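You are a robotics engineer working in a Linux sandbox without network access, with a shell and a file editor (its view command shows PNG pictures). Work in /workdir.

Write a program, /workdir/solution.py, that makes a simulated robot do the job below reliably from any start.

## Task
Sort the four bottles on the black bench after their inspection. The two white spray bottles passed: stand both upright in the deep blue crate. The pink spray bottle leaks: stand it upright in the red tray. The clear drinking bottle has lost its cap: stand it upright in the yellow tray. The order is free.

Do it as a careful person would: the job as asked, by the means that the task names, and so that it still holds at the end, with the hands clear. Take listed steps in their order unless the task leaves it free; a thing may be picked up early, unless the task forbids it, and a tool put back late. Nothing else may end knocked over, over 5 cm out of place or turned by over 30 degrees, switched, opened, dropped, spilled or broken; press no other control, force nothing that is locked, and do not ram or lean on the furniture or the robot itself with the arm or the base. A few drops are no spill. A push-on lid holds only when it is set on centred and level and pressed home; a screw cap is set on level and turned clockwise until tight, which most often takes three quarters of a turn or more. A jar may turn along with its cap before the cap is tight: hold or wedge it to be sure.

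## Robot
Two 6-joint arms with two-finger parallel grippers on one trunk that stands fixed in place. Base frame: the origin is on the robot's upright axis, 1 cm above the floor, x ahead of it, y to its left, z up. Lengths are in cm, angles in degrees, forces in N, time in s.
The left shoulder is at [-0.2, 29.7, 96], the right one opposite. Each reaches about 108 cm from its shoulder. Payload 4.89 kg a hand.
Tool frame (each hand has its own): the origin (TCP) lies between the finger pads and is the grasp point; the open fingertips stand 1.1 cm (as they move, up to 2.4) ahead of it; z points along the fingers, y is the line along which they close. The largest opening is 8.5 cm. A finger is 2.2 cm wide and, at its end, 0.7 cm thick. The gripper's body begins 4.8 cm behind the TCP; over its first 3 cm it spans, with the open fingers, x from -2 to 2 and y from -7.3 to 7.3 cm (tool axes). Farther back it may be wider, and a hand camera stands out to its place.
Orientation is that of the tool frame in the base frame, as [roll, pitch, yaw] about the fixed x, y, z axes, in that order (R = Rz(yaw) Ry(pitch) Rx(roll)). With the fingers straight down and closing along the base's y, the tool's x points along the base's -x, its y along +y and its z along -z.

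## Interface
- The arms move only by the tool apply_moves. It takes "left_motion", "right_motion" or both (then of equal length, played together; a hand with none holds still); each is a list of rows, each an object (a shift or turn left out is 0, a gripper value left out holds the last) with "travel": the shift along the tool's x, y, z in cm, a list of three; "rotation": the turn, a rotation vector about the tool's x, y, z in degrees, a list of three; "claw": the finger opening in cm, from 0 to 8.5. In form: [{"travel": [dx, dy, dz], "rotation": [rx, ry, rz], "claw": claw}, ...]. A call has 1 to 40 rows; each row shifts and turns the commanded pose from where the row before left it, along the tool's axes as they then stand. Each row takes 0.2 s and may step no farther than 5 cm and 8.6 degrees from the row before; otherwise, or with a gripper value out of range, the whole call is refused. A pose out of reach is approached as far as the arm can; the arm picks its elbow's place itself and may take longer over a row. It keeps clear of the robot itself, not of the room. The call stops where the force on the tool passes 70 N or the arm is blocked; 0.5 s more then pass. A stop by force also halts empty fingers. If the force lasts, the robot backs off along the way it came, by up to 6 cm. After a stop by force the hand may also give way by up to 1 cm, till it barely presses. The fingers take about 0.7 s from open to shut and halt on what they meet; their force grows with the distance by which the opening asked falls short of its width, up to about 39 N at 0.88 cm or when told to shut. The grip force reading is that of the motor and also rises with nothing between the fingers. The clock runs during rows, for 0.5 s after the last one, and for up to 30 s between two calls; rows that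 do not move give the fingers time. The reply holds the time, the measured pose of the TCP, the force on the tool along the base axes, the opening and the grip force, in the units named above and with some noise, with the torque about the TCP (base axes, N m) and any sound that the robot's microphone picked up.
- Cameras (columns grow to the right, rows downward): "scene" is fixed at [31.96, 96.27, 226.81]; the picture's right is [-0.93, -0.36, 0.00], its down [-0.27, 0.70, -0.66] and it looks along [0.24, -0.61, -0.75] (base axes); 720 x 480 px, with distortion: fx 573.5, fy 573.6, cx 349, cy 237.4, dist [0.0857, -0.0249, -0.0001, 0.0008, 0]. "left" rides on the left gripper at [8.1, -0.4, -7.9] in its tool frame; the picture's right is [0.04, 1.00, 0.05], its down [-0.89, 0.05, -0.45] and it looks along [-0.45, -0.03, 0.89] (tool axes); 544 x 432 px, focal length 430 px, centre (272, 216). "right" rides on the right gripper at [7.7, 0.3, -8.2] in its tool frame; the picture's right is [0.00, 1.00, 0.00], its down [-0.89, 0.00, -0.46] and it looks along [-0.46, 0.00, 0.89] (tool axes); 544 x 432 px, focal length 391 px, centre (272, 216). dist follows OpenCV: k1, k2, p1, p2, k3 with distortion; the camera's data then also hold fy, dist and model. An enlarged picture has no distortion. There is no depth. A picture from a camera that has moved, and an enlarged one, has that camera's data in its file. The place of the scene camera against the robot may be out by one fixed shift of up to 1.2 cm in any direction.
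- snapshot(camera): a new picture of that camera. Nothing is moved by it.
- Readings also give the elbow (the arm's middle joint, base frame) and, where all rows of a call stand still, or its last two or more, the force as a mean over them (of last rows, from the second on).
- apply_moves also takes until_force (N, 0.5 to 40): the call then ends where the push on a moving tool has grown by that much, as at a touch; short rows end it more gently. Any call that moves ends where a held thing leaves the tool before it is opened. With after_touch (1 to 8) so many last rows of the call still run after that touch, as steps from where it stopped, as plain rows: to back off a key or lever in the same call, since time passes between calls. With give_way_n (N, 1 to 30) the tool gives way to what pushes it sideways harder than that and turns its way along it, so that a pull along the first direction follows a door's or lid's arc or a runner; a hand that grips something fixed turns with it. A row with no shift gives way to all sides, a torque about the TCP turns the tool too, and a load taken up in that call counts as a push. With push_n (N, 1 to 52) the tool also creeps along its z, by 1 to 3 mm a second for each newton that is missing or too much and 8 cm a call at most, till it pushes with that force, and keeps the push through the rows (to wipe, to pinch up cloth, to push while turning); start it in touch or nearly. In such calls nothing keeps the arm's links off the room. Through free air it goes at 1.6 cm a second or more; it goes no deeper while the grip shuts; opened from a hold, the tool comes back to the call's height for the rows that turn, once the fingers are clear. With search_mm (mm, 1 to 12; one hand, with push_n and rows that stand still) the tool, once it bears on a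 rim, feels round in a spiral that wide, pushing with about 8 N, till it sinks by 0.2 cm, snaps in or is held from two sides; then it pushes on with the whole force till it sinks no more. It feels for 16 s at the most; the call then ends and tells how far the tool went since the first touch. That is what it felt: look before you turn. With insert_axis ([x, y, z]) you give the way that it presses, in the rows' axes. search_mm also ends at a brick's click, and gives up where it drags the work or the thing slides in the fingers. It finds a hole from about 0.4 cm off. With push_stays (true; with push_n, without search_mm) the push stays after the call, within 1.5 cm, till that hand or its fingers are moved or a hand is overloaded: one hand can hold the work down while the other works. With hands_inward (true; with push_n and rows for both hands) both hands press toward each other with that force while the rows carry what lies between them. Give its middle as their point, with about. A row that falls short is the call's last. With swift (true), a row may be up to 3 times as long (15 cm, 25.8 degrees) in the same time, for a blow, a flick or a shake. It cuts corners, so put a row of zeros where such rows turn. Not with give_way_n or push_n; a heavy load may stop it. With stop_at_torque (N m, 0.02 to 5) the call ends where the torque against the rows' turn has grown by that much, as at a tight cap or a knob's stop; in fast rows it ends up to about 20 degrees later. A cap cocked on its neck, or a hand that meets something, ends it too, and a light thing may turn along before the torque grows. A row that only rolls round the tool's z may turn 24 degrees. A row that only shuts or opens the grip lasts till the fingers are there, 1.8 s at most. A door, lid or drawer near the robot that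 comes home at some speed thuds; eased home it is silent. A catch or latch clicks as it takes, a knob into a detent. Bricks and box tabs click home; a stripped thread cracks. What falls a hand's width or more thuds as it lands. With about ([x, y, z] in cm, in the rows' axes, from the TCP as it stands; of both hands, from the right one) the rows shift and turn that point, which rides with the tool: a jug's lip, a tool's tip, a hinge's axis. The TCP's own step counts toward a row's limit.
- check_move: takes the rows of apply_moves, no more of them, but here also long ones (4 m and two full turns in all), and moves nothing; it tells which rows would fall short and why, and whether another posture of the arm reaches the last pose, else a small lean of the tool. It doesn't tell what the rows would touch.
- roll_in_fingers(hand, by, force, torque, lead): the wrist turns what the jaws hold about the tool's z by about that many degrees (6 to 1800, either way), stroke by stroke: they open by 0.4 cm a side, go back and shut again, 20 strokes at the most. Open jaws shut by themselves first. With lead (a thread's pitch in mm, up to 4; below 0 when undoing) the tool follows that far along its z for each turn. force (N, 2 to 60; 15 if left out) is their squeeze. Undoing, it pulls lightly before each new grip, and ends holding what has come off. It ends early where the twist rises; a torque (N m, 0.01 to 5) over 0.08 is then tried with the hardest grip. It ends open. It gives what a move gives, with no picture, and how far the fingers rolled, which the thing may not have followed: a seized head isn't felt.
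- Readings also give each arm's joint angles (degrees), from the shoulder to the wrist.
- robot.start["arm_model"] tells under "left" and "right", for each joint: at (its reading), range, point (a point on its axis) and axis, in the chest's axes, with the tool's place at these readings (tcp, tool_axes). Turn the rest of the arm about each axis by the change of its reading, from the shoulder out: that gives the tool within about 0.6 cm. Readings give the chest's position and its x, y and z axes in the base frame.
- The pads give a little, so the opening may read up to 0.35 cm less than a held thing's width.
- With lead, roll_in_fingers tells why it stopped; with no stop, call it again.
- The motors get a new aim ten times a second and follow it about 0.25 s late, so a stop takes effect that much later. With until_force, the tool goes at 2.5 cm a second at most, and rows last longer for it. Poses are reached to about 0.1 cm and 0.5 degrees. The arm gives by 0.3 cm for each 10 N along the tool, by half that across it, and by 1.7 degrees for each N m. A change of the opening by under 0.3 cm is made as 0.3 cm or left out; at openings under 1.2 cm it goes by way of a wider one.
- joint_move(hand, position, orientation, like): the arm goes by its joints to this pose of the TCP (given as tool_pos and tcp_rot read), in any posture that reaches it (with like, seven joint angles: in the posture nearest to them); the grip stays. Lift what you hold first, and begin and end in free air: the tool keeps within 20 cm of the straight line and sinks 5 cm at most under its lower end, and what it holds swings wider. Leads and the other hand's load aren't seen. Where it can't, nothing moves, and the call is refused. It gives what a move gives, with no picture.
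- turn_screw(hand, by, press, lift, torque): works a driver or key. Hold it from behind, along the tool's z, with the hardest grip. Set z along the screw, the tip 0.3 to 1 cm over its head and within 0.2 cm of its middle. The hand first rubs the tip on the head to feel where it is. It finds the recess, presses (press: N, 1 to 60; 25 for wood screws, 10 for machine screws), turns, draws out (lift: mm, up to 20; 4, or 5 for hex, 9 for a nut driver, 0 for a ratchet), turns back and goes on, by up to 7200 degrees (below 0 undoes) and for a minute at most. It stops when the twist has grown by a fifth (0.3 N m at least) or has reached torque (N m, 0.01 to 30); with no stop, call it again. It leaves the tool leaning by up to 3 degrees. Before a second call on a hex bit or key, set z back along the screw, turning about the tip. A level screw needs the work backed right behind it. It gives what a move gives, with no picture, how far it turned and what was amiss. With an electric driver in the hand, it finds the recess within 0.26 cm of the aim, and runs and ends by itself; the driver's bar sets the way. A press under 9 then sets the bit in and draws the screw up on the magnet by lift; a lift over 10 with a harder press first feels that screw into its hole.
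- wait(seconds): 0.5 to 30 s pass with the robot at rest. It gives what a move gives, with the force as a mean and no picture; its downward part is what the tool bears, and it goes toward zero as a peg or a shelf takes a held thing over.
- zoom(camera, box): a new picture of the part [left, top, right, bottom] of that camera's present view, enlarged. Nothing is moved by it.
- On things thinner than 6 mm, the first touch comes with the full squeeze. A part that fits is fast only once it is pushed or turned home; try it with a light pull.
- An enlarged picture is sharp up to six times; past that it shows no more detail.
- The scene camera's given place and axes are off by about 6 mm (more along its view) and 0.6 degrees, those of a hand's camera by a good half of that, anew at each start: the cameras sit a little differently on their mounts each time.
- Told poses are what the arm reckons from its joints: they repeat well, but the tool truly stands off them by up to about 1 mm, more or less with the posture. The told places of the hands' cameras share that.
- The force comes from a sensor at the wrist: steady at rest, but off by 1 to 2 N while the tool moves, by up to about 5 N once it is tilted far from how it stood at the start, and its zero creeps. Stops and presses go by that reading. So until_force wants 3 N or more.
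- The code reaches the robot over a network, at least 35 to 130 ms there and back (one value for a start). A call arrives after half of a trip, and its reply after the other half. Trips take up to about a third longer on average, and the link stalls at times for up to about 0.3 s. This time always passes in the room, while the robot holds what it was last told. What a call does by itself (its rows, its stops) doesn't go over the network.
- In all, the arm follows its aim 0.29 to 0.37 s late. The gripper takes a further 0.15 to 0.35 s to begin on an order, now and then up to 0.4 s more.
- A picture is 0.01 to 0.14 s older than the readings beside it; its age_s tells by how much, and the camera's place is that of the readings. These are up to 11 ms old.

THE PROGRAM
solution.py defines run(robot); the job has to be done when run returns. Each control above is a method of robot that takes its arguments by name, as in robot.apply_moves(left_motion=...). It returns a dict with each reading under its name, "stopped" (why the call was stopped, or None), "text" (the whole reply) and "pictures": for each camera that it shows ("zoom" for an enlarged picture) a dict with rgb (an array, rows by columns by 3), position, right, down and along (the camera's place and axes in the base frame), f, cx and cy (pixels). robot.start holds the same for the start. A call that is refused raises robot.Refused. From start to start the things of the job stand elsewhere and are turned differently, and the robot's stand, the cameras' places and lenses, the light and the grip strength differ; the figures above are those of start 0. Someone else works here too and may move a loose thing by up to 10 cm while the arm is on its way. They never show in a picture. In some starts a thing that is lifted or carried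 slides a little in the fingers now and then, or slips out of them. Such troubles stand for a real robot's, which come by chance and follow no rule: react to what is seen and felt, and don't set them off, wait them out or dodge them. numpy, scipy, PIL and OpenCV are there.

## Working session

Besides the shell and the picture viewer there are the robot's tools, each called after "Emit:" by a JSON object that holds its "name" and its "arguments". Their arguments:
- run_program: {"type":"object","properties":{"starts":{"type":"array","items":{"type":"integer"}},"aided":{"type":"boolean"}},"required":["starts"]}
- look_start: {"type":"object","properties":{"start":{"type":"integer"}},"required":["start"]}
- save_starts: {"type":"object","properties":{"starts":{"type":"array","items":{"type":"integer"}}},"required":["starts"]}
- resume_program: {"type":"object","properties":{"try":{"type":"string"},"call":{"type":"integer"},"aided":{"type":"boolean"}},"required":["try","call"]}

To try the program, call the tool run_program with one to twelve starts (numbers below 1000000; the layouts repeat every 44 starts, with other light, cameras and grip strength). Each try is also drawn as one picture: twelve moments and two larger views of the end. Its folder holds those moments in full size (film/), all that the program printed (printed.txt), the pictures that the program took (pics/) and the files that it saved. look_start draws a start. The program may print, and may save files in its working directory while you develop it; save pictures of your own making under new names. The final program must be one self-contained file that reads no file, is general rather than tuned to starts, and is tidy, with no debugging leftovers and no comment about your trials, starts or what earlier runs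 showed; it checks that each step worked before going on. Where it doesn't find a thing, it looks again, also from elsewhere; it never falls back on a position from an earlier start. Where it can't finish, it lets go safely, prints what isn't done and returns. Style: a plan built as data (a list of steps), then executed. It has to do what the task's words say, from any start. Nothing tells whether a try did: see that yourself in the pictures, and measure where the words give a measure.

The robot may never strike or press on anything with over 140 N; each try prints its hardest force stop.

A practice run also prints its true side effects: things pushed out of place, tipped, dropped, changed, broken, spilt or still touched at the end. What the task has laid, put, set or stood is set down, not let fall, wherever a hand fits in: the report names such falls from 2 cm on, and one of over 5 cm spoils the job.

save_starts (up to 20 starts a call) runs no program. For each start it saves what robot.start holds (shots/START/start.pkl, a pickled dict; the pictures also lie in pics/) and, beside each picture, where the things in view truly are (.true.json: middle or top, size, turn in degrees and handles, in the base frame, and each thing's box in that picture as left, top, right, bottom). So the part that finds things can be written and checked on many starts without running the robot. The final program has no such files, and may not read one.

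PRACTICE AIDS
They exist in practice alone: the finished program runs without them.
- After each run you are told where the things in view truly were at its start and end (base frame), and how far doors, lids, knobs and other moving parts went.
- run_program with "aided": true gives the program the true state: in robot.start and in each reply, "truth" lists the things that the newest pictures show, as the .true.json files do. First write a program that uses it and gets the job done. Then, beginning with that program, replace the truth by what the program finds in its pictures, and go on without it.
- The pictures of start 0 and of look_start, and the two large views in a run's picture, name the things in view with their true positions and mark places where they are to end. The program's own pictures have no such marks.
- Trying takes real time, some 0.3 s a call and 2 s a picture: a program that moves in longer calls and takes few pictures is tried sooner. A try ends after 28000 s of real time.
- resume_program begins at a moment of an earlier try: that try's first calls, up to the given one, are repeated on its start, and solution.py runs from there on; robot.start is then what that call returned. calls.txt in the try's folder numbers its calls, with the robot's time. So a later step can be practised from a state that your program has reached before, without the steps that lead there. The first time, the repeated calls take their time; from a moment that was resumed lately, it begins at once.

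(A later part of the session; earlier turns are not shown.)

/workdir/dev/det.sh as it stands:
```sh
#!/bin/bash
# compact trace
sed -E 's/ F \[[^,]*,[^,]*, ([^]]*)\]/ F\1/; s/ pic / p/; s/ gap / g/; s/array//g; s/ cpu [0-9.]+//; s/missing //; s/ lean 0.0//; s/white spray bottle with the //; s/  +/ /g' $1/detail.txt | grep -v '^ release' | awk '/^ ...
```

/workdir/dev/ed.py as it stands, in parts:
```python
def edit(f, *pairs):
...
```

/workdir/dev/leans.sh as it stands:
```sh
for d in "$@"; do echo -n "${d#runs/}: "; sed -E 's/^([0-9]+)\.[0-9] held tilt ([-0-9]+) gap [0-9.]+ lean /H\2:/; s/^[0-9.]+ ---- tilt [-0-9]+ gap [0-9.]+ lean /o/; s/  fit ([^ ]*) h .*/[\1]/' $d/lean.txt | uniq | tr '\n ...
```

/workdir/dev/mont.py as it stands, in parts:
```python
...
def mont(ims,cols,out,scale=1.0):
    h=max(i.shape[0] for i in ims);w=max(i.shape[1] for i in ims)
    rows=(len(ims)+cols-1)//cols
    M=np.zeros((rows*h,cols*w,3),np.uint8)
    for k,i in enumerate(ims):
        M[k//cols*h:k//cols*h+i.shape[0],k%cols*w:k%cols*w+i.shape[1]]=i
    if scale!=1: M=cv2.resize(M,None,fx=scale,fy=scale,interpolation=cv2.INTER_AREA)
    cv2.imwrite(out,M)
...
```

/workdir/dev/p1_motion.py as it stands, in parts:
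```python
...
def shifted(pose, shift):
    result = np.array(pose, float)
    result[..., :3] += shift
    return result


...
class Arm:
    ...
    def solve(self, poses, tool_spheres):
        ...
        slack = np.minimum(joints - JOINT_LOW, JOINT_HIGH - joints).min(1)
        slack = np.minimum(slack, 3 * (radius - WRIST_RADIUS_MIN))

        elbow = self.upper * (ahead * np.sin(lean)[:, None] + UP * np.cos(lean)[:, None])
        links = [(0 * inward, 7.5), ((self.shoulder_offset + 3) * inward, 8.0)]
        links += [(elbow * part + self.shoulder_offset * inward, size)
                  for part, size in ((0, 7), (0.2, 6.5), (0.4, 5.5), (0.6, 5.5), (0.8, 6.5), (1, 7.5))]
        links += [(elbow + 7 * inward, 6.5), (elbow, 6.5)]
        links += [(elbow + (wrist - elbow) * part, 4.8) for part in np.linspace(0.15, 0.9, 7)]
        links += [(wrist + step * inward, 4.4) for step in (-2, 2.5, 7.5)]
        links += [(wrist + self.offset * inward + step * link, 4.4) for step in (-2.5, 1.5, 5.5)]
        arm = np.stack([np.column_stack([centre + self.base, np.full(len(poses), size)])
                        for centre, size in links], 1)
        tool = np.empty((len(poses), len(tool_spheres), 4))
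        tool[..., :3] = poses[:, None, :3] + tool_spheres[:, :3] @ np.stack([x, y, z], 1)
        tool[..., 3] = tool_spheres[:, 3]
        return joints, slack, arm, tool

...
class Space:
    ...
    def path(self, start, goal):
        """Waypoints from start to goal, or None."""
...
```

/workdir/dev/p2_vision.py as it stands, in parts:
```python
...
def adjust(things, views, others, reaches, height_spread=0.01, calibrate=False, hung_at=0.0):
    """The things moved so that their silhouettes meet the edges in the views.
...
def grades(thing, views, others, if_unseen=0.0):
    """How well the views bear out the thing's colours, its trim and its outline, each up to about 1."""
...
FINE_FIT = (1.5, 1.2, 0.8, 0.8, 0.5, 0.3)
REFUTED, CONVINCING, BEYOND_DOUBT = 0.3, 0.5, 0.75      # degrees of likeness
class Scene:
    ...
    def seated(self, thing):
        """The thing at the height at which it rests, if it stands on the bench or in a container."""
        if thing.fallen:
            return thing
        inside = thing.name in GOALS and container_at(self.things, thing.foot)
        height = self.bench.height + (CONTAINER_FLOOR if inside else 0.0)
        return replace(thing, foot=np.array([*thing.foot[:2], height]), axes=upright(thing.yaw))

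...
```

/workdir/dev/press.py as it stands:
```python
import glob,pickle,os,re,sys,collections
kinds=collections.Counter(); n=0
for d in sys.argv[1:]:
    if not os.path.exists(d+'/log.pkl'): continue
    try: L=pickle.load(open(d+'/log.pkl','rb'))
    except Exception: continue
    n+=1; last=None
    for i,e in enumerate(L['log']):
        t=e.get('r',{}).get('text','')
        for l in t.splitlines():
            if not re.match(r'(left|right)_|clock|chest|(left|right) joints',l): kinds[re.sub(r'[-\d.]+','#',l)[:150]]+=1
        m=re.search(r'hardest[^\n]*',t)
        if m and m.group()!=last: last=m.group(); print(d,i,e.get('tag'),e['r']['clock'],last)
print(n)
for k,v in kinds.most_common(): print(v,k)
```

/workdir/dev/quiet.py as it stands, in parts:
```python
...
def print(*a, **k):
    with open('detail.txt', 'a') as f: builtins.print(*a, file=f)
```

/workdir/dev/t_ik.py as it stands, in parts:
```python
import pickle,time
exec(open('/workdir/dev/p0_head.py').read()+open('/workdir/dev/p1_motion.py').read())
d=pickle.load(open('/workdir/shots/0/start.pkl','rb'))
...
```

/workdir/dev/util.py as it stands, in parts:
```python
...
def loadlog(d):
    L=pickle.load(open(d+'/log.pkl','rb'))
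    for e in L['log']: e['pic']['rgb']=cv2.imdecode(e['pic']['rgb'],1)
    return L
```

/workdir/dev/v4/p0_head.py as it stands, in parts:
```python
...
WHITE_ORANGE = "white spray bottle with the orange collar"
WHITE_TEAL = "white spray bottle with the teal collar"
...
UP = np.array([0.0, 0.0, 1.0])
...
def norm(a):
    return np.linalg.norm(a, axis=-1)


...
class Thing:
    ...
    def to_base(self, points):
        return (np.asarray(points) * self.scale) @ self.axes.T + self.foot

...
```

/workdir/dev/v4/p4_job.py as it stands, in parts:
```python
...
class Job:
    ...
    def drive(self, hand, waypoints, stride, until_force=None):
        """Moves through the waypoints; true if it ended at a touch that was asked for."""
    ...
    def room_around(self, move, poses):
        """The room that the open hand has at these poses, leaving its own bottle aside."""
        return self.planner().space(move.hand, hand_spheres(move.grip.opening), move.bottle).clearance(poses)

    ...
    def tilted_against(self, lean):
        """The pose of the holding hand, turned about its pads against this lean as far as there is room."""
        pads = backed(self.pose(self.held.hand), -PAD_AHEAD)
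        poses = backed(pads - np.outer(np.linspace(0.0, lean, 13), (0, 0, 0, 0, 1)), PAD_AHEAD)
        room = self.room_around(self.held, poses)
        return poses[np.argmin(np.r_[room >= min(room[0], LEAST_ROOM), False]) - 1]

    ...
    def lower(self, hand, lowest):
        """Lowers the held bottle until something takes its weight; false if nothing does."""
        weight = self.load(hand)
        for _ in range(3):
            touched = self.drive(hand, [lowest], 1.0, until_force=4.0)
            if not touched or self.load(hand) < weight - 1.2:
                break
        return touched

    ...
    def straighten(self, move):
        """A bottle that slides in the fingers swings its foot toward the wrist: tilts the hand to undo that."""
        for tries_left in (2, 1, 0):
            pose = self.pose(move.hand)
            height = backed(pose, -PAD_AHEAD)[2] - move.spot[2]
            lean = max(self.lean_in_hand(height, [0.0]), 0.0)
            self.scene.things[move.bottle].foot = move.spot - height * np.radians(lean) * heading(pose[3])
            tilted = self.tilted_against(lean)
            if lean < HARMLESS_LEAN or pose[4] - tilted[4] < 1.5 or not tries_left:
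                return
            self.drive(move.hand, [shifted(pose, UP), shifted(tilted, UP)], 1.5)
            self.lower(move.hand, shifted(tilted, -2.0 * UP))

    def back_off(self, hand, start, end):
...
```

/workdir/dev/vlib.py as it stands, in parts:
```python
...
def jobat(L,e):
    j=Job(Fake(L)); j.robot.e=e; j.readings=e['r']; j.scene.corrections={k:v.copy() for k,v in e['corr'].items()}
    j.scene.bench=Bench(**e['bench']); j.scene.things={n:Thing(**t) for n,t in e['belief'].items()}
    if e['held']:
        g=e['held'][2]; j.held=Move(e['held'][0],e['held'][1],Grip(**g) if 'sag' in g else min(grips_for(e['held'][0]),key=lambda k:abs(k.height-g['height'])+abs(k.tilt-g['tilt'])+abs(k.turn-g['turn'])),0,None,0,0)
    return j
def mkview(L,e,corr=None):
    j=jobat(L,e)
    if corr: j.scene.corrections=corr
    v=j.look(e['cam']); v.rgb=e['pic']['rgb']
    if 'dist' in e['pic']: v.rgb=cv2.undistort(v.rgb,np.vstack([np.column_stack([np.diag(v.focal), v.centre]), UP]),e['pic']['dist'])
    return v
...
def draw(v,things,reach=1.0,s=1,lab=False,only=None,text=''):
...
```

```bash
cd /workdir; cat > /tmp/e.py <<'E'
exec(open('/workdir/dev/ed.py').read())
edit('p1_motion.py','* part, 4.8) for part in np.linspace(0.15, 0.9, 7)]','* part, 5.5) for part in np.linspace(0.15, 0.9, 7)]',
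 'links += [(wrist + step * inward, 4.4) for step in (-2, 2.5, 7.5)]','links += [(wrist + step * inward, size) for step, size in ((-2, 6.2), (2.5, 5.2), (7.5, 4.4))]')
edit('p4_job.py','''        room = self.room_around(self.held, poses)
''','''        room = self.room_around(self.held, shifted(poses, -0.5 * UP))
''',
'''            touched = self.drive(hand, [lowest], 1.0, until_force=4.0)
''','''            touched = self.drive(hand, [lowest], 1.0, until_force=4.0) and "blocked" not in self.readings["stopped"]
''',
'''            self.lower(move.hand, shifted(tilted, -2.0 * UP))
''','''            if not self.lower(move.hand, shifted(tilted, -2.0 * UP)):
                self.drive(move.hand, [shifted(pose, UP)], 1.5)
                self.lower(move.hand, shifted(pose, -2.0 * UP))
                return
''')
E
python3 /tmp/e.py; dev/build.sh hook
python3 - <<'E' > /tmp/dirs
import glob,os
seen={}
for d in sorted(glob.glob('runs/*')):
    if os.path.exists(d+'/log.pkl') and int(d[5:8]) in (11,19,22,25,29,30): seen[int(d.split('start')[1])%44]=d
print('\n'.join(seen[k] for k in sorted(seen)))
E
wc -l /tmp/dirs; (timeout 560 python3 dev/t_plan.py $(sed -n '1~2p' /tmp/dirs) > /tmp/p1 2>&1 &  timeout 560 python3 dev/t_plan.py $(sed -n '2~2p' /tmp/dirs) > /tmp/p2 2>&1; wait); cat /tmp/p1 /tmp/p2
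```

```text
1927 solution.py
34 /tmp/dirs
132 16s 4 3.3% w-or/l/23:4.8 w-tl/r/30>:2.3 w-tl/l/30:5.2 pink/r/30:6.5 clear/r/45:14.7
90 21s 4 4.5% w-or/r/16>:1.3 w-or/l/30:5.1 pink/r/23:4.2 w-tl/r/H42>:6.0 w-tl/l/30:7.8 clear/r/28:15.2
92 29s 4 3.8% w-or/l/30:6.1 w-tl/r/16>:1.3 w-tl/l/30:5.3 clear/r/36:14.9 pink/r/37>:3.1 pink/r/16:3.3
94 25s 4 5.1% w-or/r/H78>:6.1 w-or/l/30:6.4 clear/l/45:14.9 pink/r/23:4.8 w-tl/r/37>:3.7 w-tl/l/30:6.4
96 21s 4 4.2% w-tl/l/30:6.7 clear/l/55:14.9 w-or/r/30>:2.3 w-or/l/30:5.7 pink/r/37:9.1
98 12s 4 4.2% w-or/l/37:7.4 w-tl/l/30:7.9 pink/l/30:6.8 clear/l/36:14.9
56 58s 4 3.1% w-tl/l/23:6.4 w-or/r/30>:2.1 w-or/l/30:5.3 pink/r/23:3.7 clear/r/55:14.7
58 96s 4 4.2% w-or/l/30:5.5 pink/l/37>:3.1 pink/r/30:4.2 w-tl/r/30>:1.9 w-tl/l/30:6.6 clear/r/36:15.0
60 29s 4 5.3% w-or/l/30:4.5 w-tl/l/37:9.1 pink/r/H58>:6.2 pink/r/23:3.3 clear/l/45:14.7
106 31s 4 4.0% clear/l/36:15.0 w-tl/l/30:6.3 pink/r/37>:3.0 pink/r/16:3.4 w-or/r/30>:1.8 w-or/l/30:6.5
108 29s 4 3.3% w-tl/l/30:5.9 pink/r/30:4.8 clear/l/55:14.8 w-or/r/16>:2.4 w-or/l/30:4.4
110 29s 4 4.4% pink/l/30>:2.7 pink/r/30:4.4 w-tl/l/30:4.9 w-or/l/37:7.8 clear/l/36:15.0
112 18s 4 6.0% w-or/r/H78>:6.2 w-or/l/30:8.5 w-tl/r/37>:3.9 w-tl/l/37:10.4 pink/r/23:3.8 clear/r/45:14.8
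114 23s 4 4.2% w-tl/l/37:7.3 w-or/l/30:6.7 pink/r/30:4.1 clear/r/45:14.8
116 40s 4 4.7% w-or/l/30:5.3 pink/r/H42>:6.1 pink/r/30:4.3 w-tl/r/23>:1.8 w-tl/l/30:5.9 clear/r/45:14.8
118 22s 4 4.7% w-tl/l/H58>:6.3 w-tl/l/30:6.2 w-or/r/23>:1.8 w-or/l/30:6.4 clear/r/45:14.7 pink/r/30:4.3
120 22s 4 4.0% w-tl/l/30:5.0 w-or/r/37>:3.7 w-or/l/30:4.7 pink/r/30:4.4 clear/r/45:14.7
[ 4.28  5.35 30.52]
133 23s 4 3.8% w-or/l/30:6.3 w-tl/r/37>:3.6 w-tl/l/30:6.8 pink/l/23:3.2 clear/r/20:15.5
91 58s 4 3.2% w-or/r/23>:4.6 w-or/l/30:8.3 w-tl/l/30:4.8 pink/r/23:3.9 clear/r/45:14.7
93 19s 4 4.0% w-tl/l/30:6.2 w-or/l/30:7.1 pink/r/37:7.1 clear/r/28:15.1
183 18s 4 4.6% w-tl/l/30:5.5 clear/l/55:14.9 pink/l/45>:5.9 pink/l/30:7.3 w-or/l/23:5.6
97 14s 4 4.0% w-or/l/37:7.1 w-tl/l/30:8.2 pink/l/23:4.3 clear/r/36:14.9
99 26s 4 4.3% w-tl/r/H58>:6.3 w-tl/l/23:5.4 pink/r/23:3.8 w-or/r/23>:1.6 w-or/l/30:5.8 clear/r/45:14.8
189 23s 4 4.4% w-or/l/30:6.3 pink/l/23:5.9 clear/l/55:16.7 w-tl/r/H28>:6.1 w-tl/l/30:5.4
59 32s 4 5.7% w-tl/r/H58>:6.0 w-tl/l/37:7.5 pink/r/30:5.0 clear/l/45:14.8 w-or/r/30>:1.8 w-or/l/30:8.0
105 20s 4 4.0% w-or/r/37>:4.7 w-or/l/30:5.1 pink/r/30:4.4 w-tl/l/30:10.1 clear/r/55:14.7
107 41s 4 5.6% pink/l/H42>:6.0 pink/r/23:3.4 w-or/r/H58>:5.8 w-or/l/23:4.8 w-tl/r/23>:1.5 w-tl/l/30:4.5 clear/r/36:15.0
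109 83s 4 3.8% clear/r/55:14.8 w-tl/l/30:5.4 w-or/r/37>:5.4 w-or/l/30:5.2 pink/r/23:3.6
111 32s 4 3.5% pink/r/30:5.5 w-or/r/16>:1.1 w-or/l/30:6.1 w-tl/r/30>:1.9 w-tl/l/30:5.3 clear/r/45:14.7
113 27s 4 6.3% pink/r/30:5.6 w-or/l/37:9.3 clear/r/36:15.0 w-tl/r/H78>:6.2 w-tl/l/37:10.2
115 18s 4 4.2% w-tl/l/37:9.8 w-or/l/30:4.9 pink/r/30:6.0 clear/r/45:14.7
117 27s 4 4.0% w-or/l/30:6.2 pink/r/37:7.5 w-tl/l/30:7.2 clear/r/28:15.0
119 23s 4 4.4% w-tl/l/30:5.5 w-or/r/H58>:6.3 w-or/l/30:8.1 pink/r/23:3.6 clear/r/45:14.7
121 19s 4 3.8% w-tl/l/30:5.7 w-or/r/16>:1.3 w-or/l/30:8.8 clear/l/45:14.9 pink/r/37>:4.4 pink/r/16:2.8
[ 4.33  5.12 29.65]
```

Emit:
{"name": "run_program", "arguments": {"starts": [101,134,135,136,137,138,140,141,142,143,144,146]}}

```text
start 101: the program ran to its end; ended at 349 s after 160 calls; force stops 0; side effects: none; picture: runs/032_start101/film.png
truly, at the start (base frame, cm): spray bottle middle [45.9, 36.0, 110.6], turned -67.0 degrees; parts tray middle [39.7, 54.4, 99.9], turned 58.0 degrees; spray bottle middle [81.3, 38.1, 110.6], turned 27.0 degrees; grey tote middle [43.4, 95.9, 105.9], turned 123.0 degrees; spray bottle middle [63.2, 39.0, 110.6], turned -109.0 degrees; water bottle middle [75.8, 82.0, 107.8], turned 72.0 degrees; parts tray middle [97.7, 29.9, 99.9], turned 25.0 degrees; spray bottle trigger middle [44.4, 39.3, 119.6], turned to -0.0 degrees (shut 0.0, open 20.0); third spray bottle trigger middle [64.4, 42.5, 119.6], turned to -0.0 degrees (shut 0.0, open 20.0)
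truly, at the end (base frame, cm): spray bottle middle [40.4, 55.7, 111.0], turned -34.0 degrees; parts tray middle [39.7, 54.4, 99.9], turned 58.0 degrees; spray bottle middle [37.4, 105.8, 111.0], turned -149.0 degrees; grey tote middle [43.4, 95.9, 105.9], turned 123.0 degrees; spray bottle middle [52.8, 93.4, 111.0], turned -63.0 degrees; water bottle middle [97.6, 29.7, 108.2], turned 14.0 degrees; parts tray middle [97.7, 29.9, 99.9], turned 25.0 degrees; spray bottle trigger middle [37.3, 57.7, 120.0], turned to -0.0 degrees (shut 0.0, open 20.0)
truly, parts that move: spray bottle trigger turns from 0 (shut) to 20 (open) degrees: -0 at the start, -0 to -0 on the way, -0 at the end; third spray bottle trigger turns from 0 (shut) to 20 (open) degrees: -0 at the start, -0 to -0 on the way, -0 at the end; second spray bottle trigger turns from 0 (shut) to 20 (open) degrees: -0 at the start, -0 to -0 on the way, -0 at the end
All four bottles stand where they belong.

start 134: the program ran to its end; ended at 381 s after 179 calls; force stops 0; side effects: none; picture: runs/032_start134/film.png
truly, at the start (base frame, cm): spray bottle middle [73.1, -29.4, 111.9], turned -104.0 degrees; parts tray middle [76.3, -48.5, 101.1], turned 166.0 degrees; spray bottle middle [62.4, -30.6, 111.9], turned 99.0 degrees; grey tote middle [85.8, 22.0, 106.9], turned 4.0 degrees; spray bottle middle [91.8, -7.9, 111.9], turned 32.0 degrees; water bottle middle [102.9, -21.9, 109.0], turned -146.0 degrees; parts tray middle [50.8, -2.1, 101.1], turned -51.0 degrees; second spray bottle trigger middle [63.0, -34.2, 120.9], turned to -0.0 degrees (shut 0.0, open 20.0)
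truly, at the end (base frame, cm): spray bottle middle [74.4, -47.5, 112.3], turned -62.0 degrees; parts tray middle [76.3, -48.5, 101.1], turned 166.0 degrees; spray bottle middle [91.4, 22.7, 112.3], turned 76.0 degrees; grey tote middle [85.8, 22.0, 106.9], turned 4.0 degrees; spray bottle middle [79.8, 16.0, 112.3], turned 29.0 degrees; water bottle middle [49.4, -0.6, 109.4], turned -85.0 degrees; parts tray middle [50.8, -2.1, 101.1], turned -51.0 degrees
truly, parts that move: second spray bottle trigger turns from 0 (shut) to 20 (open) degrees: -0 at the start, -0 to -0 on the way, -0 at the end; spray bottle trigger turns from 0 (shut) to 20 (open) degrees: -0 at the start, -0 to -0 on the way, -0 at the end; third spray bottle trigger turns from 0 (shut) to 20 (open) degrees: -0 at the start, -0 to -0 on the way, -0 at the end
All four bottles stand where they belong.

start 135: the program ran to its end; ended at 414 s after 191 calls; force stops 0; side effects: none; picture: runs/032_start135/film.png
truly, at the start (base frame, cm): spray bottle middle [74.8, -8.5, 111.6], turned 9.0 degrees; parts tray middle [63.8, 12.6, 100.8], turned 154.0 degrees; spray bottle middle [44.0, -11.1, 111.6], turned -78.0 degrees; grey tote middle [88.4, 34.2, 106.6], turned 169.0 degrees; spray bottle middle [47.1, -22.7, 111.6], turned -41.0 degrees; water bottle middle [92.2, -2.4, 108.7], turned 144.0 degrees; parts tray middle [81.5, -42.0, 100.8], turned 69.0 degrees; third spray bottle trigger middle [44.3, -20.3, 120.6], turned to -0.0 degrees (shut 0.0, open 20.0); second spray bottle trigger middle [43.2, -7.5, 120.6], turned to -0.0 degrees (shut 0.0, open 20.0); spray bottle trigger middle [71.2, -9.1, 120.6], turned to -0.0 degrees (shut 0.0, open 20.0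)
truly, at the end (base frame, cm): spray bottle middle [63.4, 12.8, 112.0], turned -33.0 degrees; parts tray middle [63.8, 12.6, 100.8], turned 154.0 degrees; spray bottle middle [93.7, 25.9, 111.9], turned 59.0 degrees; grey tote middle [88.4, 34.2, 106.6], turned 169.0 degrees; spray bottle middle [87.6, 34.9, 111.9], turned 31.0 degrees; water bottle middle [81.5, -42.2, 109.1], turned 108.0 degrees; parts tray middle [81.5, -42.0, 100.8], turned 69.0 degrees
truly, parts that move: third spray bottle trigger turns from 0 (shut) to 20 (open) degrees: -0 at the start, -0 to -0 on the way, -0 at the end; second spray bottle trigger turns from 0 (shut) to 20 (open) degrees: -0 at the start, -0 to -0 on the way, -0 at the end; spray bottle trigger turns from 0 (shut) to 20 (open) degrees: -0 at the start, -0 to -0 on the way, -0 at the end
Setback in step 'approach': the white spray bottle with the teal collar is not where it should be
Setback in step 'approach': the white spray bottle with the teal collar did not stay in place
All four bottles stand where they belong.

start 136: the program ran to its end; ended at 370 s after 178 calls; force stops 0; side effects: none; picture: runs/032_start136/film.png
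truly, at the start (base frame, cm): spray bottle middle [82.2, -42.1, 111.0], turned -132.0 degrees; parts tray middle [94.1, -18.7, 100.3], turned 30.0 degrees; spray bottle middle [73.5, -1.7, 111.0], turned 15.0 degrees; grey tote middle [79.8, 37.1, 106.2], turned -3.0 degrees; spray bottle middle [51.5, -11.5, 111.0], turned 107.0 degrees; water bottle middle [94.4, 3.4, 108.2], turned -128.0 degrees; parts tray middle [68.1, 10.6, 100.3], turned 16.0 degrees; third spray bottle trigger middle [52.6, -15.0, 120.1], turned to -0.0 degrees (shut 0.0, open 20.0); second spray bottle trigger middle [69.9, -2.6, 120.1], turned to -0.0 degrees (shut 0.0, open 20.0)
truly, at the end (base frame, cm): spray bottle middle [94.2, -18.6, 111.4], turned -118.0 degrees; parts tray middle [94.1, -18.7, 100.3], turned 30.0 degrees; spray bottle middle [85.7, 30.1, 111.4], turned 30.0 degrees; grey tote middle [79.8, 37.1, 106.2], turned -3.0 degrees; spray bottle middle [72.8, 31.2, 111.4], turned 15.0 degrees; water bottle middle [66.0, 10.1, 108.6], turned -113.0 degrees; parts tray middle [68.1, 10.6, 100.3], turned 16.0 degrees
truly, parts that move: third spray bottle trigger turns from 0 (shut) to 20 (open) degrees: -0 at the start, -0 to -0 on the way, -0 at the end; second spray bottle trigger turns from 0 (shut) to 20 (open) degrees: -0 at the start, -0 to -0 on the way, -0 at the end; spray bottle trigger turns from 0 (shut) to 20 (open) degrees: -0 at the start, -0 to -0 on the way, -0 at the end
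All four bottles stand where they belong.

start 137: the program ran to its end; ended at 310 s after 140 calls; force stops 0; side effects: none; picture: runs/032_start137/film.png
truly, at the start (base frame, cm): spray bottle middle [76.3, -3.4, 111.2], turned -122.0 degrees; parts tray middle [89.7, -33.8, 100.5], turned 82.0 degrees; spray bottle middle [64.3, -12.6, 111.2], turned 94.0 degrees; grey tote middle [75.0, 38.2, 107.2], turned 11.0 degrees; spray bottle middle [53.5, -19.1, 111.2], turned 57.0 degrees; water bottle middle [95.1, 6.7, 108.4], turned 105.0 degrees; parts tray middle [61.3, 10.0, 100.5], turned -4.0 degrees; third spray bottle trigger middle [51.5, -22.2, 120.2], turned to -0.0 degrees (shut 0.0, open 20.0); second spray bottle trigger middle [64.6, -16.2, 120.2], turned to -0.0 degrees (shut 0.0, open 20.0)
truly, at the end (base frame, cm): spray bottle middle [89.7, -33.6, 111.6], turned -90.0 degrees; parts tray middle [89.7, -33.8, 100.5], turned 82.0 degrees; spray bottle middle [76.0, 32.6, 111.6], turned 61.0 degrees; grey tote middle [75.0, 38.2, 107.2], turned 11.0 degrees; spray bottle middle [83.3, 44.7, 111.6], turned 153.0 degrees; water bottle middle [59.4, 10.3, 108.8], turned 119.0 degrees; parts tray middle [61.3, 9.9, 100.5], turned -4.0 degrees
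truly, parts that move: third spray bottle trigger turns from 0 (shut) to 20 (open) degrees: -0 at the start, -0 to -0 on the way, -0 at the end; second spray bottle trigger turns from 0 (shut) to 20 (open) degrees: -0 at the start, -0 to -0 on the way, -0 at the end; spray bottle trigger turns from 0 (shut) to 20 (open) degrees: -0 at the start, -0 to -0 on the way, -0 at the end
All four bottles stand where they belong.

start 138: the program ran to its end; ended at 388 s after 176 calls; force stops 0; side effects: none; picture: runs/032_start138/film.png
truly, at the start (base frame, cm): spray bottle middle [44.4, -14.7, 110.8], turned 30.0 degrees; parts tray middle [91.8, -10.5, 100.1], turned -148.0 degrees; spray bottle middle [61.7, -36.4, 110.8], turned 83.0 degrees; grey tote middle [75.9, 37.8, 106.8], turned -4.0 degrees; spray bottle middle [73.4, -3.1, 110.8], turned 52.0 degrees; water bottle middle [94.6, 9.3, 108.0], turned 119.0 degrees; parts tray middle [57.3, 14.7, 100.1], turned -3.0 degrees; spray bottle trigger middle [41.3, -16.5, 119.8], turned to -0.0 degrees (shut 0.0, open 20.0); third spray bottle trigger middle [71.2, -6.0, 119.8], turned to -0.0 degrees (shut 0.0, open 20.0); second spray bottle trigger middle [61.3, -40.0, 119.8], turned to -0.0 degrees (shut 0.0, open 20.0)
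truly, at the end (base frame, cm): spray bottle middle [91.5, -10.4, 111.2], turned -18.0 degrees; parts tray middle [91.8, -10.5, 100.1], turned -148.0 degrees; spray bottle middle [85.6, 30.6, 111.2], turned 46.0 degrees; grey tote middle [75.9, 37.8, 106.8], turned -4.0 degrees; spray bottle middle [75.2, 31.0, 111.2], turned 43.0 degrees; water bottle middle [54.9, 14.7, 108.4], turned 120.0 degrees; parts tray middle [57.3, 14.7, 100.1], turned -3.0 degrees; tool holder middle [42.7, -52.7, 105.4], turned -138.0 degrees
truly, parts that move: spray bottle trigger turns from 0 (shut) to 20 (open) degrees: -0 at the start, -0 to -0 on the way, -0 at the end; third spray bottle trigger turns from 0 (shut) to 20 (open) degrees: -0 at the start, -0 to -0 on the way, -0 at the end; second spray bottle trigger turns from 0 (shut) to 20 (open) degrees: -0 at the start, -0 to -0 on the way, -0 at the end
All four bottles stand where they belong.

start 140: the program ran to its end; ended at 348 s after 159 calls; force stops 0; side effects: none; picture: runs/032_start140/film.png
truly, at the start (base frame, cm): spray bottle middle [63.9, -46.9, 112.1], turned 151.0 degrees; parts tray middle [89.8, -50.7, 101.3], turned -46.0 degrees; spray bottle middle [49.4, -37.5, 112.1], turned 128.0 degrees; grey tote middle [74.0, 33.1, 107.3], turned 10.0 degrees; spray bottle middle [73.3, -0.8, 112.1], turned -18.0 degrees; water bottle middle [64.8, -15.1, 109.2], turned 130.0 degrees; parts tray middle [55.8, 1.1, 101.3], turned -8.0 degrees; second spray bottle trigger middle [51.7, -40.4, 121.1], turned to -0.0 degrees (shut 0.0, open 20.0); third spray bottle trigger middle [69.8, 0.3, 121.1], turned to -0.0 degrees (shut 0.0, open 20.0)
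truly, at the end (base frame, cm): spray bottle middle [89.4, -50.9, 112.5], turned -63.0 degrees; parts tray middle [89.8, -50.7, 101.3], turned -46.0 degrees; spray bottle middle [68.7, 25.5, 112.5], turned 34.0 degrees; grey tote middle [74.0, 33.1, 107.3], turned 10.0 degrees; spray bottle middle [81.1, 27.9, 112.5], turned 37.0 degrees; water bottle middle [53.8, 1.8, 109.6], turned 132.0 degrees; parts tray middle [55.8, 1.1, 101.3], turned -8.0 degrees
truly, parts that move: second spray bottle trigger turns from 0 (shut) to 20 (open) degrees: -0 at the start, -0 to -0 on the way, -0 at the end; third spray bottle trigger turns from 0 (shut) to 20 (open) degrees: -0 at the start, -0 to -0 on the way, -0 at the end; spray bottle trigger turns from 0 (shut) to 20 (open) degrees: -0 at the start, -0 to -0 on the way, -0 at the end
All four bottles stand where they belong.

start 141: the program ran to its end; ended at 297 s after 134 calls; force stops 0; side effects: none; picture: runs/032_start141/film.png
truly, at the start (base frame, cm): spray bottle middle [47.0, -26.7, 111.7], turned 137.0 degrees; parts tray middle [64.5, 5.6, 101.0], turned 104.0 degrees; spray bottle middle [80.3, 8.3, 111.7], turned 125.0 degrees; grey tote middle [76.9, 35.7, 107.4], turned -4.0 degrees; spray bottle middle [53.3, -19.3, 111.7], turned -161.0 degrees; water bottle middle [97.1, -2.3, 108.9], turned -113.0 degrees; parts tray middle [72.3, -40.2, 101.0], turned 90.0 degrees; spray bottle trigger middle [49.7, -29.2, 120.7], turned to -0.0 degrees (shut 0.0, open 20.0); third spray bottle trigger middle [56.8, -18.2, 120.7], turned to -0.0 degrees (shut 0.0, open 20.0)
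truly, at the end (base frame, cm): spray bottle middle [64.3, 5.9, 112.1], turned -106.0 degrees; parts tray middle [64.5, 5.6, 101.0], turned 104.0 degrees; spray bottle middle [83.8, 35.1, 112.1], turned 61.0 degrees; grey tote middle [76.9, 35.7, 107.4], turned -4.0 degrees; spray bottle middle [68.8, 28.8, 112.1], turned -169.0 degrees; water bottle middle [72.2, -40.2, 109.3], turned -96.0 degrees; parts tray middle [72.3, -40.2, 101.0], turned 90.0 degrees
truly, parts that move: spray bottle trigger turns from 0 (shut) to 20 (open) degrees: -0 at the start, -0 to -0 on the way, -0 at the end; third spray bottle trigger turns from 0 (shut) to 20 (open) degrees: -0 at the start, -0 to -0 on the way, -0 at the end; second spray bottle trigger turns from 0 (shut) to 20 (open) degrees: -0 at the start, -0 to -0 on the way, -0 at the end
All four bottles stand where they belong.

start 142: the program ran to its end; ended at 409 s after 173 calls; force stops 0; side effects: none; picture: runs/032_start142/film.png
truly, at the start (base frame, cm): spray bottle middle [62.7, -38.7, 111.5], turned -138.0 degrees; parts tray middle [70.6, -13.1, 100.7], turned 128.0 degrees; spray bottle middle [69.4, 10.6, 111.5], turned -163.0 degrees; grey tote middle [88.6, 58.1, 107.3], turned 152.0 degrees; spray bottle middle [50.1, -16.9, 111.5], turned 17.0 degrees; water bottle middle [95.5, 2.1, 108.6], turned 112.0 degrees; parts tray middle [49.3, 44.5, 100.7], turned 165.0 degrees; third spray bottle trigger middle [46.6, -17.9, 120.5], turned to -0.0 degrees (shut 0.0, open 20.0); spray bottle trigger middle [65.4, -36.3, 120.5], turned to -0.0 degrees (shut 0.0, open 20.0); tool holder middle [46.0, -29.5, 105.6], turned -114.0 degrees
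truly, at the end (base frame, cm): spray bottle middle [69.0, -11.1, 111.9], turned -96.0 degrees; parts tray middle [70.6, -13.1, 100.7], turned 128.0 degrees; spray bottle middle [81.6, 68.8, 111.9], turned -33.0 degrees; grey tote middle [88.6, 58.1, 107.3], turned 152.0 degrees; spray bottle middle [76.3, 57.9, 111.9], turned 147.0 degrees; water bottle middle [51.1, 44.1, 109.0], turned 117.0 degrees; parts tray middle [49.3, 44.5, 100.7], turned 165.0 degrees; tool holder middle [46.1, -59.7, 106.2], turned -69.0 degrees
truly, parts that move: third spray bottle trigger turns from 0 (shut) to 20 (open) degrees: -0 at the start, -0 to -0 on the way, -0 at the end; spray bottle trigger turns from 0 (shut) to 20 (open) degrees: -0 at the start, -0 to -0 on the way, -0 at the end; second spray bottle trigger turns from 0 (shut) to 20 (open) degrees: -0 at the start, -0 to -0 on the way, -0 at the end
Setback in step 'approach': the white spray bottle with the teal collar is not where it should be
Setback in step 'approach': the white spray bottle with the teal collar did not stay in place
All four bottles stand where they belong.

start 143: the program ran to its end; ended at 397 s after 186 calls; force stops 0; side effects: none; picture: runs/032_start143/film.png
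truly, at the start (base frame, cm): spray bottle middle [46.3, -19.5, 111.2], turned 168.0 degrees; parts tray middle [52.5, -1.7, 100.5], turned -81.0 degrees; spray bottle middle [78.3, -20.0, 111.2], turned 100.0 degrees; grey tote middle [85.4, 37.5, 106.1], turned -8.0 degrees; spray bottle middle [51.6, -38.7, 111.2], turned -64.0 degrees; water bottle middle [89.0, 5.8, 108.4], turned 80.0 degrees; parts tray middle [80.4, -40.5, 100.5], turned 145.0 degrees; spray bottle trigger middle [49.9, -20.2, 120.2], turned to -0.0 degrees (shut 0.0, open 20.0); third spray bottle trigger middle [50.0, -35.4, 120.2], turned to -0.0 degrees (shut 0.0, open 20.0)
truly, at the end (base frame, cm): spray bottle middle [52.4, -1.9, 111.6], turned 103.0 degrees; parts tray middle [52.5, -1.7, 100.5], turned -81.0 degrees; spray bottle middle [85.2, 37.5, 111.6], turned 35.0 degrees; grey tote middle [85.4, 37.5, 106.1], turned -8.0 degrees; spray bottle middle [90.6, 30.9, 111.6], turned 22.0 degrees; water bottle middle [81.8, -41.4, 108.8], turned 37.0 degrees; parts tray middle [80.4, -40.5, 100.5], turned 145.0 degrees
truly, parts that move: spray bottle trigger turns from 0 (shut) to 20 (open) degrees: -0 at the start, -0 to -0 on the way, -0 at the end; third spray bottle trigger turns from 0 (shut) to 20 (open) degrees: -0 at the start, -0 to -0 on the way, -0 at the end; second spray bottle trigger turns from 0 (shut) to 20 (open) degrees: -0 at the start, -0 to -0 on the way, -0 at the end
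All four bottles stand where they belong.

start 144: the program ran to its end; ended at 374 s after 168 calls; force stops 0; side effects: none; picture: runs/032_start144/film.png
truly, at the start (base frame, cm): spray bottle middle [71.4, -14.6, 111.5], turned -164.0 degrees; parts tray middle [95.5, -53.6, 100.8], turned -99.0 degrees; spray bottle middle [59.1, -40.8, 111.5], turned -89.0 degrees; grey tote middle [85.7, 34.5, 106.9], turned -88.0 degrees; spray bottle middle [50.0, -49.5, 111.5], turned 7.0 degrees; water bottle middle [83.3, -3.8, 108.7], turned -86.0 degrees; parts tray middle [54.4, -16.5, 100.8], turned -91.0 degrees; second spray bottle trigger middle [59.1, -37.2, 120.6], turned to -0.0 degrees (shut 0.0, open 20.0); third spray bottle trigger middle [46.4, -50.0, 120.6], turned to -0.0 degrees (shut 0.0, open 20.0)
truly, at the end (base frame, cm): spray bottle middle [95.1, -53.8, 111.9], turned 56.0 degrees; parts tray middle [95.5, -53.6, 100.8], turned -99.0 degrees; spray bottle middle [91.5, 35.1, 111.9], turned -101.0 degrees; grey tote middle [85.7, 34.5, 106.9], turned -88.0 degrees; spray bottle middle [85.7, 22.8, 111.9], turned 30.0 degrees; water bottle middle [54.7, -14.8, 109.1], turned -87.0 degrees; parts tray middle [54.4, -16.5, 100.8], turned -91.0 degrees
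truly, parts that move: second spray bottle trigger turns from 0 (shut) to 20 (open) degrees: -0 at the start, -0 to -0 on the way, -0 at the end; third spray bottle trigger turns from 0 (shut) to 20 (open) degrees: -0 at the start, -0 to -0 on the way, -0 at the end; spray bottle trigger turns from 0 (shut) to 20 (open) degrees: -0 at the start, -0 to -0 on the way, -0 at the end
All four bottles stand where they belong.

start 146: the program ran to its end; ended at 476 s after 229 calls; force stops 0; side effects: none; picture: runs/032_start146/film.png
truly, at the start (base frame, cm): spray bottle middle [65.5, 4.1, 111.3], turned -139.0 degrees; parts tray middle [99.2, -38.2, 100.5], turned -34.0 degrees; spray bottle middle [50.4, -5.6, 111.3], turned 51.0 degrees; grey tote middle [61.9, 55.2, 107.1], turned 64.0 degrees; spray bottle middle [75.4, -20.3, 111.3], turned -21.0 degrees; water bottle middle [96.5, -4.3, 108.4], turned -131.0 degrees; parts tray middle [54.5, 20.5, 100.5], turned 19.0 degrees; second spray bottle trigger middle [48.1, -8.4, 120.3], turned to -0.0 degrees (shut 0.0, open 20.0); spray bottle trigger middle [68.3, 6.5, 120.3], turned to -0.0 degrees (shut 0.0, open 20.0); third spray bottle trigger middle [72.0, -18.9, 120.3], turned to -0.0 degrees (shut 0.0, open 20.0); tool holder middle [51.8, -33.5, 105.4], turned -118.0 degrees
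truly, at the end (base frame, cm): spray bottle middle [99.0, -38.0, 111.7], turned -54.0 degrees; parts tray middle [99.2, -38.2, 100.5], turned -34.0 degrees; spray bottle middle [64.6, 46.4, 111.7], turned 25.0 degrees; grey tote middle [61.9, 55.2, 107.1], turned 64.0 degrees; spray bottle middle [70.7, 58.5, 111.7], turned -107.0 degrees; water bottle middle [55.8, 21.6, 108.8], turned -116.0 degrees; parts tray middle [54.5, 20.5, 100.5], turned 19.0 degrees; second spray bottle trigger middle [61.3, 44.9, 120.7], turned to -0.0 degrees (shut 0.0, open 20.0)
truly, parts that move: second spray bottle trigger turns from 0 (shut) to 20 (open) degrees: -0 at the start, -0 to -0 on the way, -0 at the end; spray bottle trigger turns from 0 (shut) to 20 (open) degrees: -0 at the start, -0 to -0 on the way, -0 at the end; third spray bottle trigger turns from 0 (shut) to 20 (open) degrees: -0 at the start, -0 to -0 on the way, -0 at the end
Setback in step 'carry': the clear drinking bottle slipped out of the fingers
Setback in step 'lift': the clear drinking bottle slipped out of the fingers
All four bottles stand where they belong.
```

```bash
cd /workdir; python3 dev/press.py runs/032_* | head -5; dev/det.sh runs/032_start146 | tail -14; dev/det.sh runs/032_start135 | grep -B1 -A1 "w-tl'\]"; dev/det.sh runs/032_start142 | grep -B1 -A1 "w-tl'\]"; dev/leans.sh runs/032_* | tail -30
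```

```text
12
64 stopped in row # (left hand): the force on the tool changed by as much as was asked; the commanded pose now lies on the row's line, as far along as th
48 stopped in row # (right hand): the force on the tool changed by as much as was asked; the commanded pose now lies on the row's line, as far along as t
pink right h19.1 turn90 tilt30 az 0>45 [ 99. -38. 98.] cost 4.2|approach 195 p41|grip g3.05 F0.9 h -0.2 |lift g3.05 F-7.4 h 7.4 |carry g3.05 F-6.5 h 12.9 |set_down g3.05 F-3.7 h 0.3 | straighten 220.5 p44 g3.05 F-3.7 h 0.3 t30|confirm 230 p46
w-tl right h19.1 turn90 tilt30 az 68>0 [60. 0. 98.] cost 1.9|approach 235 p49|grip g3.11 F1.1 h 0.1 |lift g3.36 F-7.0 h 7.5 |carry g3.36 F-7.1 h 7.5 |set_down g3.36 F-5.3 h 2.6 | straighten 251.5 p52 g3.36 F-5.3 h 2.6 t30|confirm 275 p54
w-tl left h19.1 turn90 tilt30 az 0>-15 [71. 58. 98.] cost 6.9|approach 286 p57|grip g3.08 F0.7 h -0.0 |lift g3.08 F-7.5 h 7.5 |carry g3.08 F-7.5 h 25.9 |set_down g3.08 F-3.2 h 0.4 | straighten 318.2 p60 g3.08 F-3.2 h 0.4 t30|confirm 327 p62
clear right h19.8 turn0 tilt36 az 15>45 [56. 21. 98.] cost 15.1|approach 340 p65|grip g2.72 F0.4 h 0.1 |lift g2.72 F-5.4 h 4.6 |carry g7.0 F0.3 h 4.6 
plan () 352.6 ['clear'] []
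search ('clear drinking bottle',) 376.4 [] [('clear', ([94.7, -3.6, 97.8]), 0, 11)]
plan () 376.4 [] []
clear right h19.8 turn0 tilt45 az 15>45 [56. 21. 98.] cost 14.8|approach 384 p72|grip g2.72 F2.8 h 0.1 |lift g7.08 F-0.9 h 4.4 
plan () 393.2 ['clear'] []
search ('clear drinking bottle',) 415.2 [] [('clear', ([94.7, -3.6, 97.8]), 0, 4)]
plan () 415.2 [] []
clear left h19.8 turn0 tilt36 az -30>-15 [56. 21. 98.] cost 14.9|approach 428 p79|grip g2.69 F1.9 h 0.0 |lift g2.69 F-4.6 h 4.4 |carry g2.69 F-4.6 h 10.1 |set_down g2.69 F-2.4 h 0.4 |confirm 457 p82
plan () 457.7 [] []
plan () 475.8 [] []
w-tl left h19.1 turn90 tilt30 az -130>-45 [88. 34. 99.] cost 4.8|approach 192 p40
plan () 192.8 ['w-tl'] []
search ('teal collar',) 213.7 [] [('w-tl', ([ 47.3, -22.9, 98.2]), 0, 12)]
--
w-tl left h19.1 turn90 tilt30 az -130>-45 [88. 34. 99.] cost 5.3|approach 231 p47
plan () 231.4 ['w-tl'] []
search ('teal collar',) 251.4 [] [('w-tl', ([ 47.3, -22.9, 98.2]), 0, 19)]
w-tl left h19.1 turn90 tilt30 az -73>60 [82. 69. 98.] cost 7.2|approach 105 p25
plan () 105.1 ['w-tl'] []
search ('teal collar',) 129.4 [] [('w-tl', ([ 50.2, -16.8, 97.8]), 0, -46)]
--
w-tl left h19.1 turn90 tilt37 az -72>45 [86. 67. 98.] cost 7.3|approach 157 p32
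plan () 157.3 ['w-tl'] []
search ('teal collar',) 181.2 [] [('w-tl', ([ 50.2, -16.8, 97.8]), 0, -50)]bash: dev/leans.sh: Permission denied
```

View /workdir/runs/032_start146/film.png

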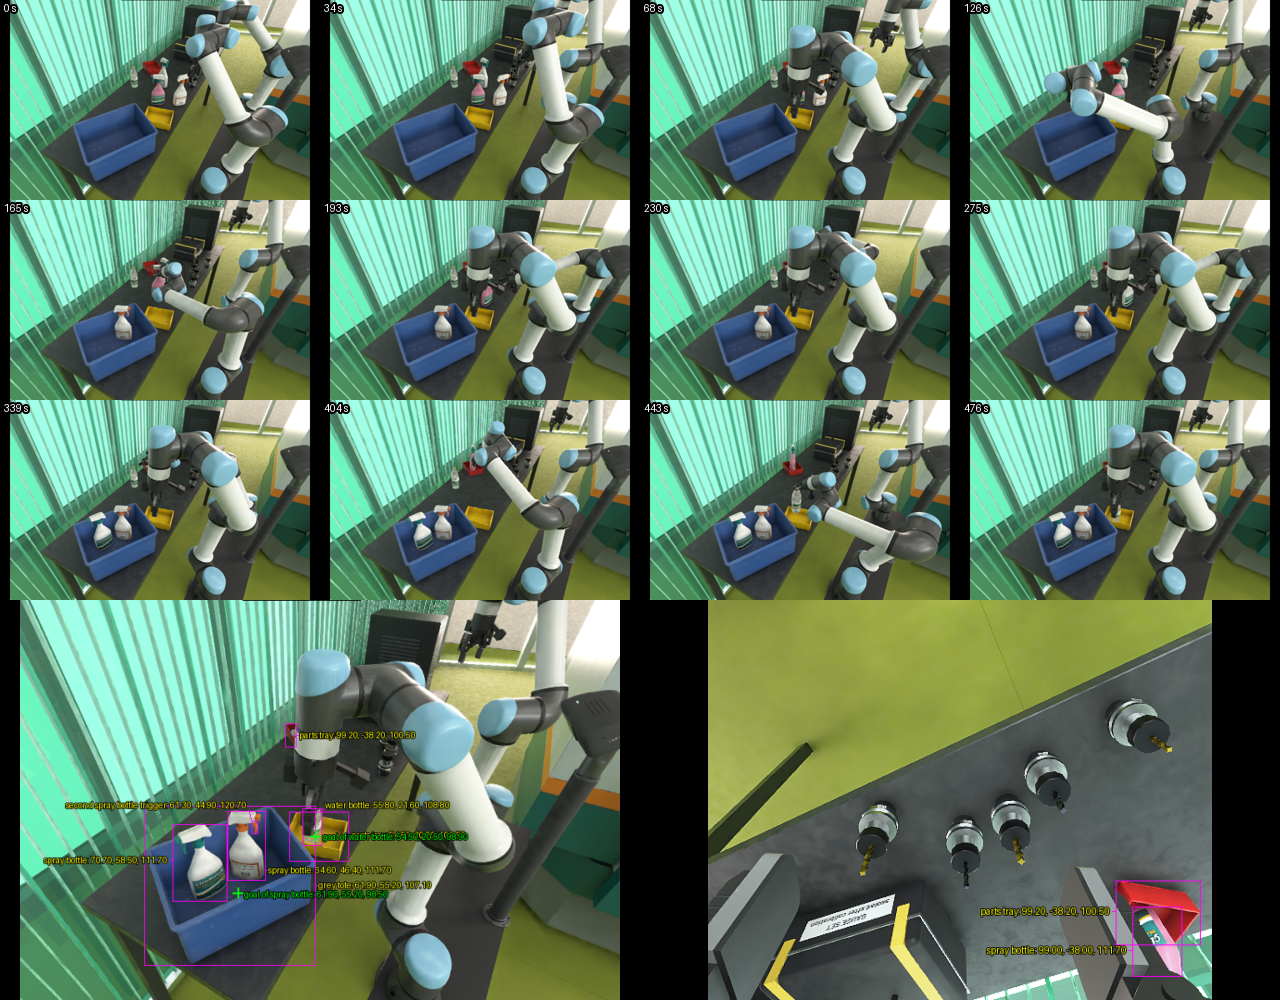

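```bash
cd /workdir; cat > dev/t_dark.py <<'E'
exec(open('/workdir/dev/vlib.py').read())
ims=[]
def case(d,idx,name):
    L=loadlog(d); G=L['log']
    V=[mkview(L,G[i]) for i in idx]; S=jobat(L,G[idx[-1]]).scene
    fit=adjust([S.seated(S.things[name])],V,S.things,FINE_FIT,0.2)[0]
    print(d[5:],idx,np.array(grades(fit,V,S.things,REFUTED)),[(v.camera,round(norm(v.position-fit.to_base([0,0,19]))),np.array(grades(fit,[v],S.things,1.0))) for v in V])
    S.things[name]=fit; ims.append(draw(V[0],S.things,only=name,text=d[5:]))
case('runs/030_start120',[38,39],WHITE_ORANGE)
case('runs/030_start120',[54,53,52],WHITE_ORANGE)
case('runs/030_start183',[22,23],WHITE_TEAL)
case('runs/032_start135',[38,39],WHITE_TEAL)
case('runs/032_start135',[46,45,44],WHITE_TEAL)
case('runs/032_start142',[24,23,22],WHITE_TEAL)
case('runs/032_start142',[31,30,29],WHITE_TEAL)
case('runs/029_start111',[68,69],WHITE_TEAL)
mont(ims[2:],3,'/tmp/v.png',0.75)
E
python3 dev/t_dark.py | sed 's/array//g'
```

```text
030_start120 [38, 39] [0.49 1.44 0.73] [('left', 20, ([0.22, 1.38, 0.78])), ('scene', 129, ([0.92, 1.4 , 0.81]))]
030_start120 [54, 53, 52] [0.27 1.45 0.74] [('left', 16, ([0.02, 1.33, 0.78])), ('scene', 129, ([0.91, 1.4 , 0.83])), ('left', 20, ([0.14, 1.38, 0.81]))]
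030_start183 [22, 23] [0.66 1.4  0.44] [('left', 21, ([0.73, 1.38, 0.56])), ('scene', 128, ([1.  , 1.25, 0.7 ]))]
032_start135 [38, 39] [0.26 1.   0.51] [('left', 21, ([0.37, 1.  , 0.61])), ('scene', 140, ([0.68, 1.  , 0.82]))]
032_start135 [46, 45, 44] [0.16 1.17 0.45] [('left', 17, ([0.1 , 1.33, 0.46])), ('scene', 140, ([0.68, 1.  , 0.81])), ('left', 21, ([0.45, 1.  , 0.62]))]
032_start142 [24, 23, 22] [0.46 1.11 0.72] [('left', 16, ([0.04, 1.33, 0.87])), ('scene', 145, ([0.95, 0.62, 0.76])), ('left', 20, ([0.36, 1.38, 0.78]))]
032_start142 [31, 30, 29] [0.47 1.11 0.74] [('left', 16, ([0.23, 1.33, 0.79])), ('scene', 145, ([0.96, 0.62, 0.78])), ('left', 20, ([0.25, 1.38, 0.84]))]
029_start111 [68, 69] [0.4  1.44 0.77] [('left', 20, ([0.42, 1.38, 0.8 ])), ('scene', 140, ([1.  , 1.4 , 0.94]))]
```

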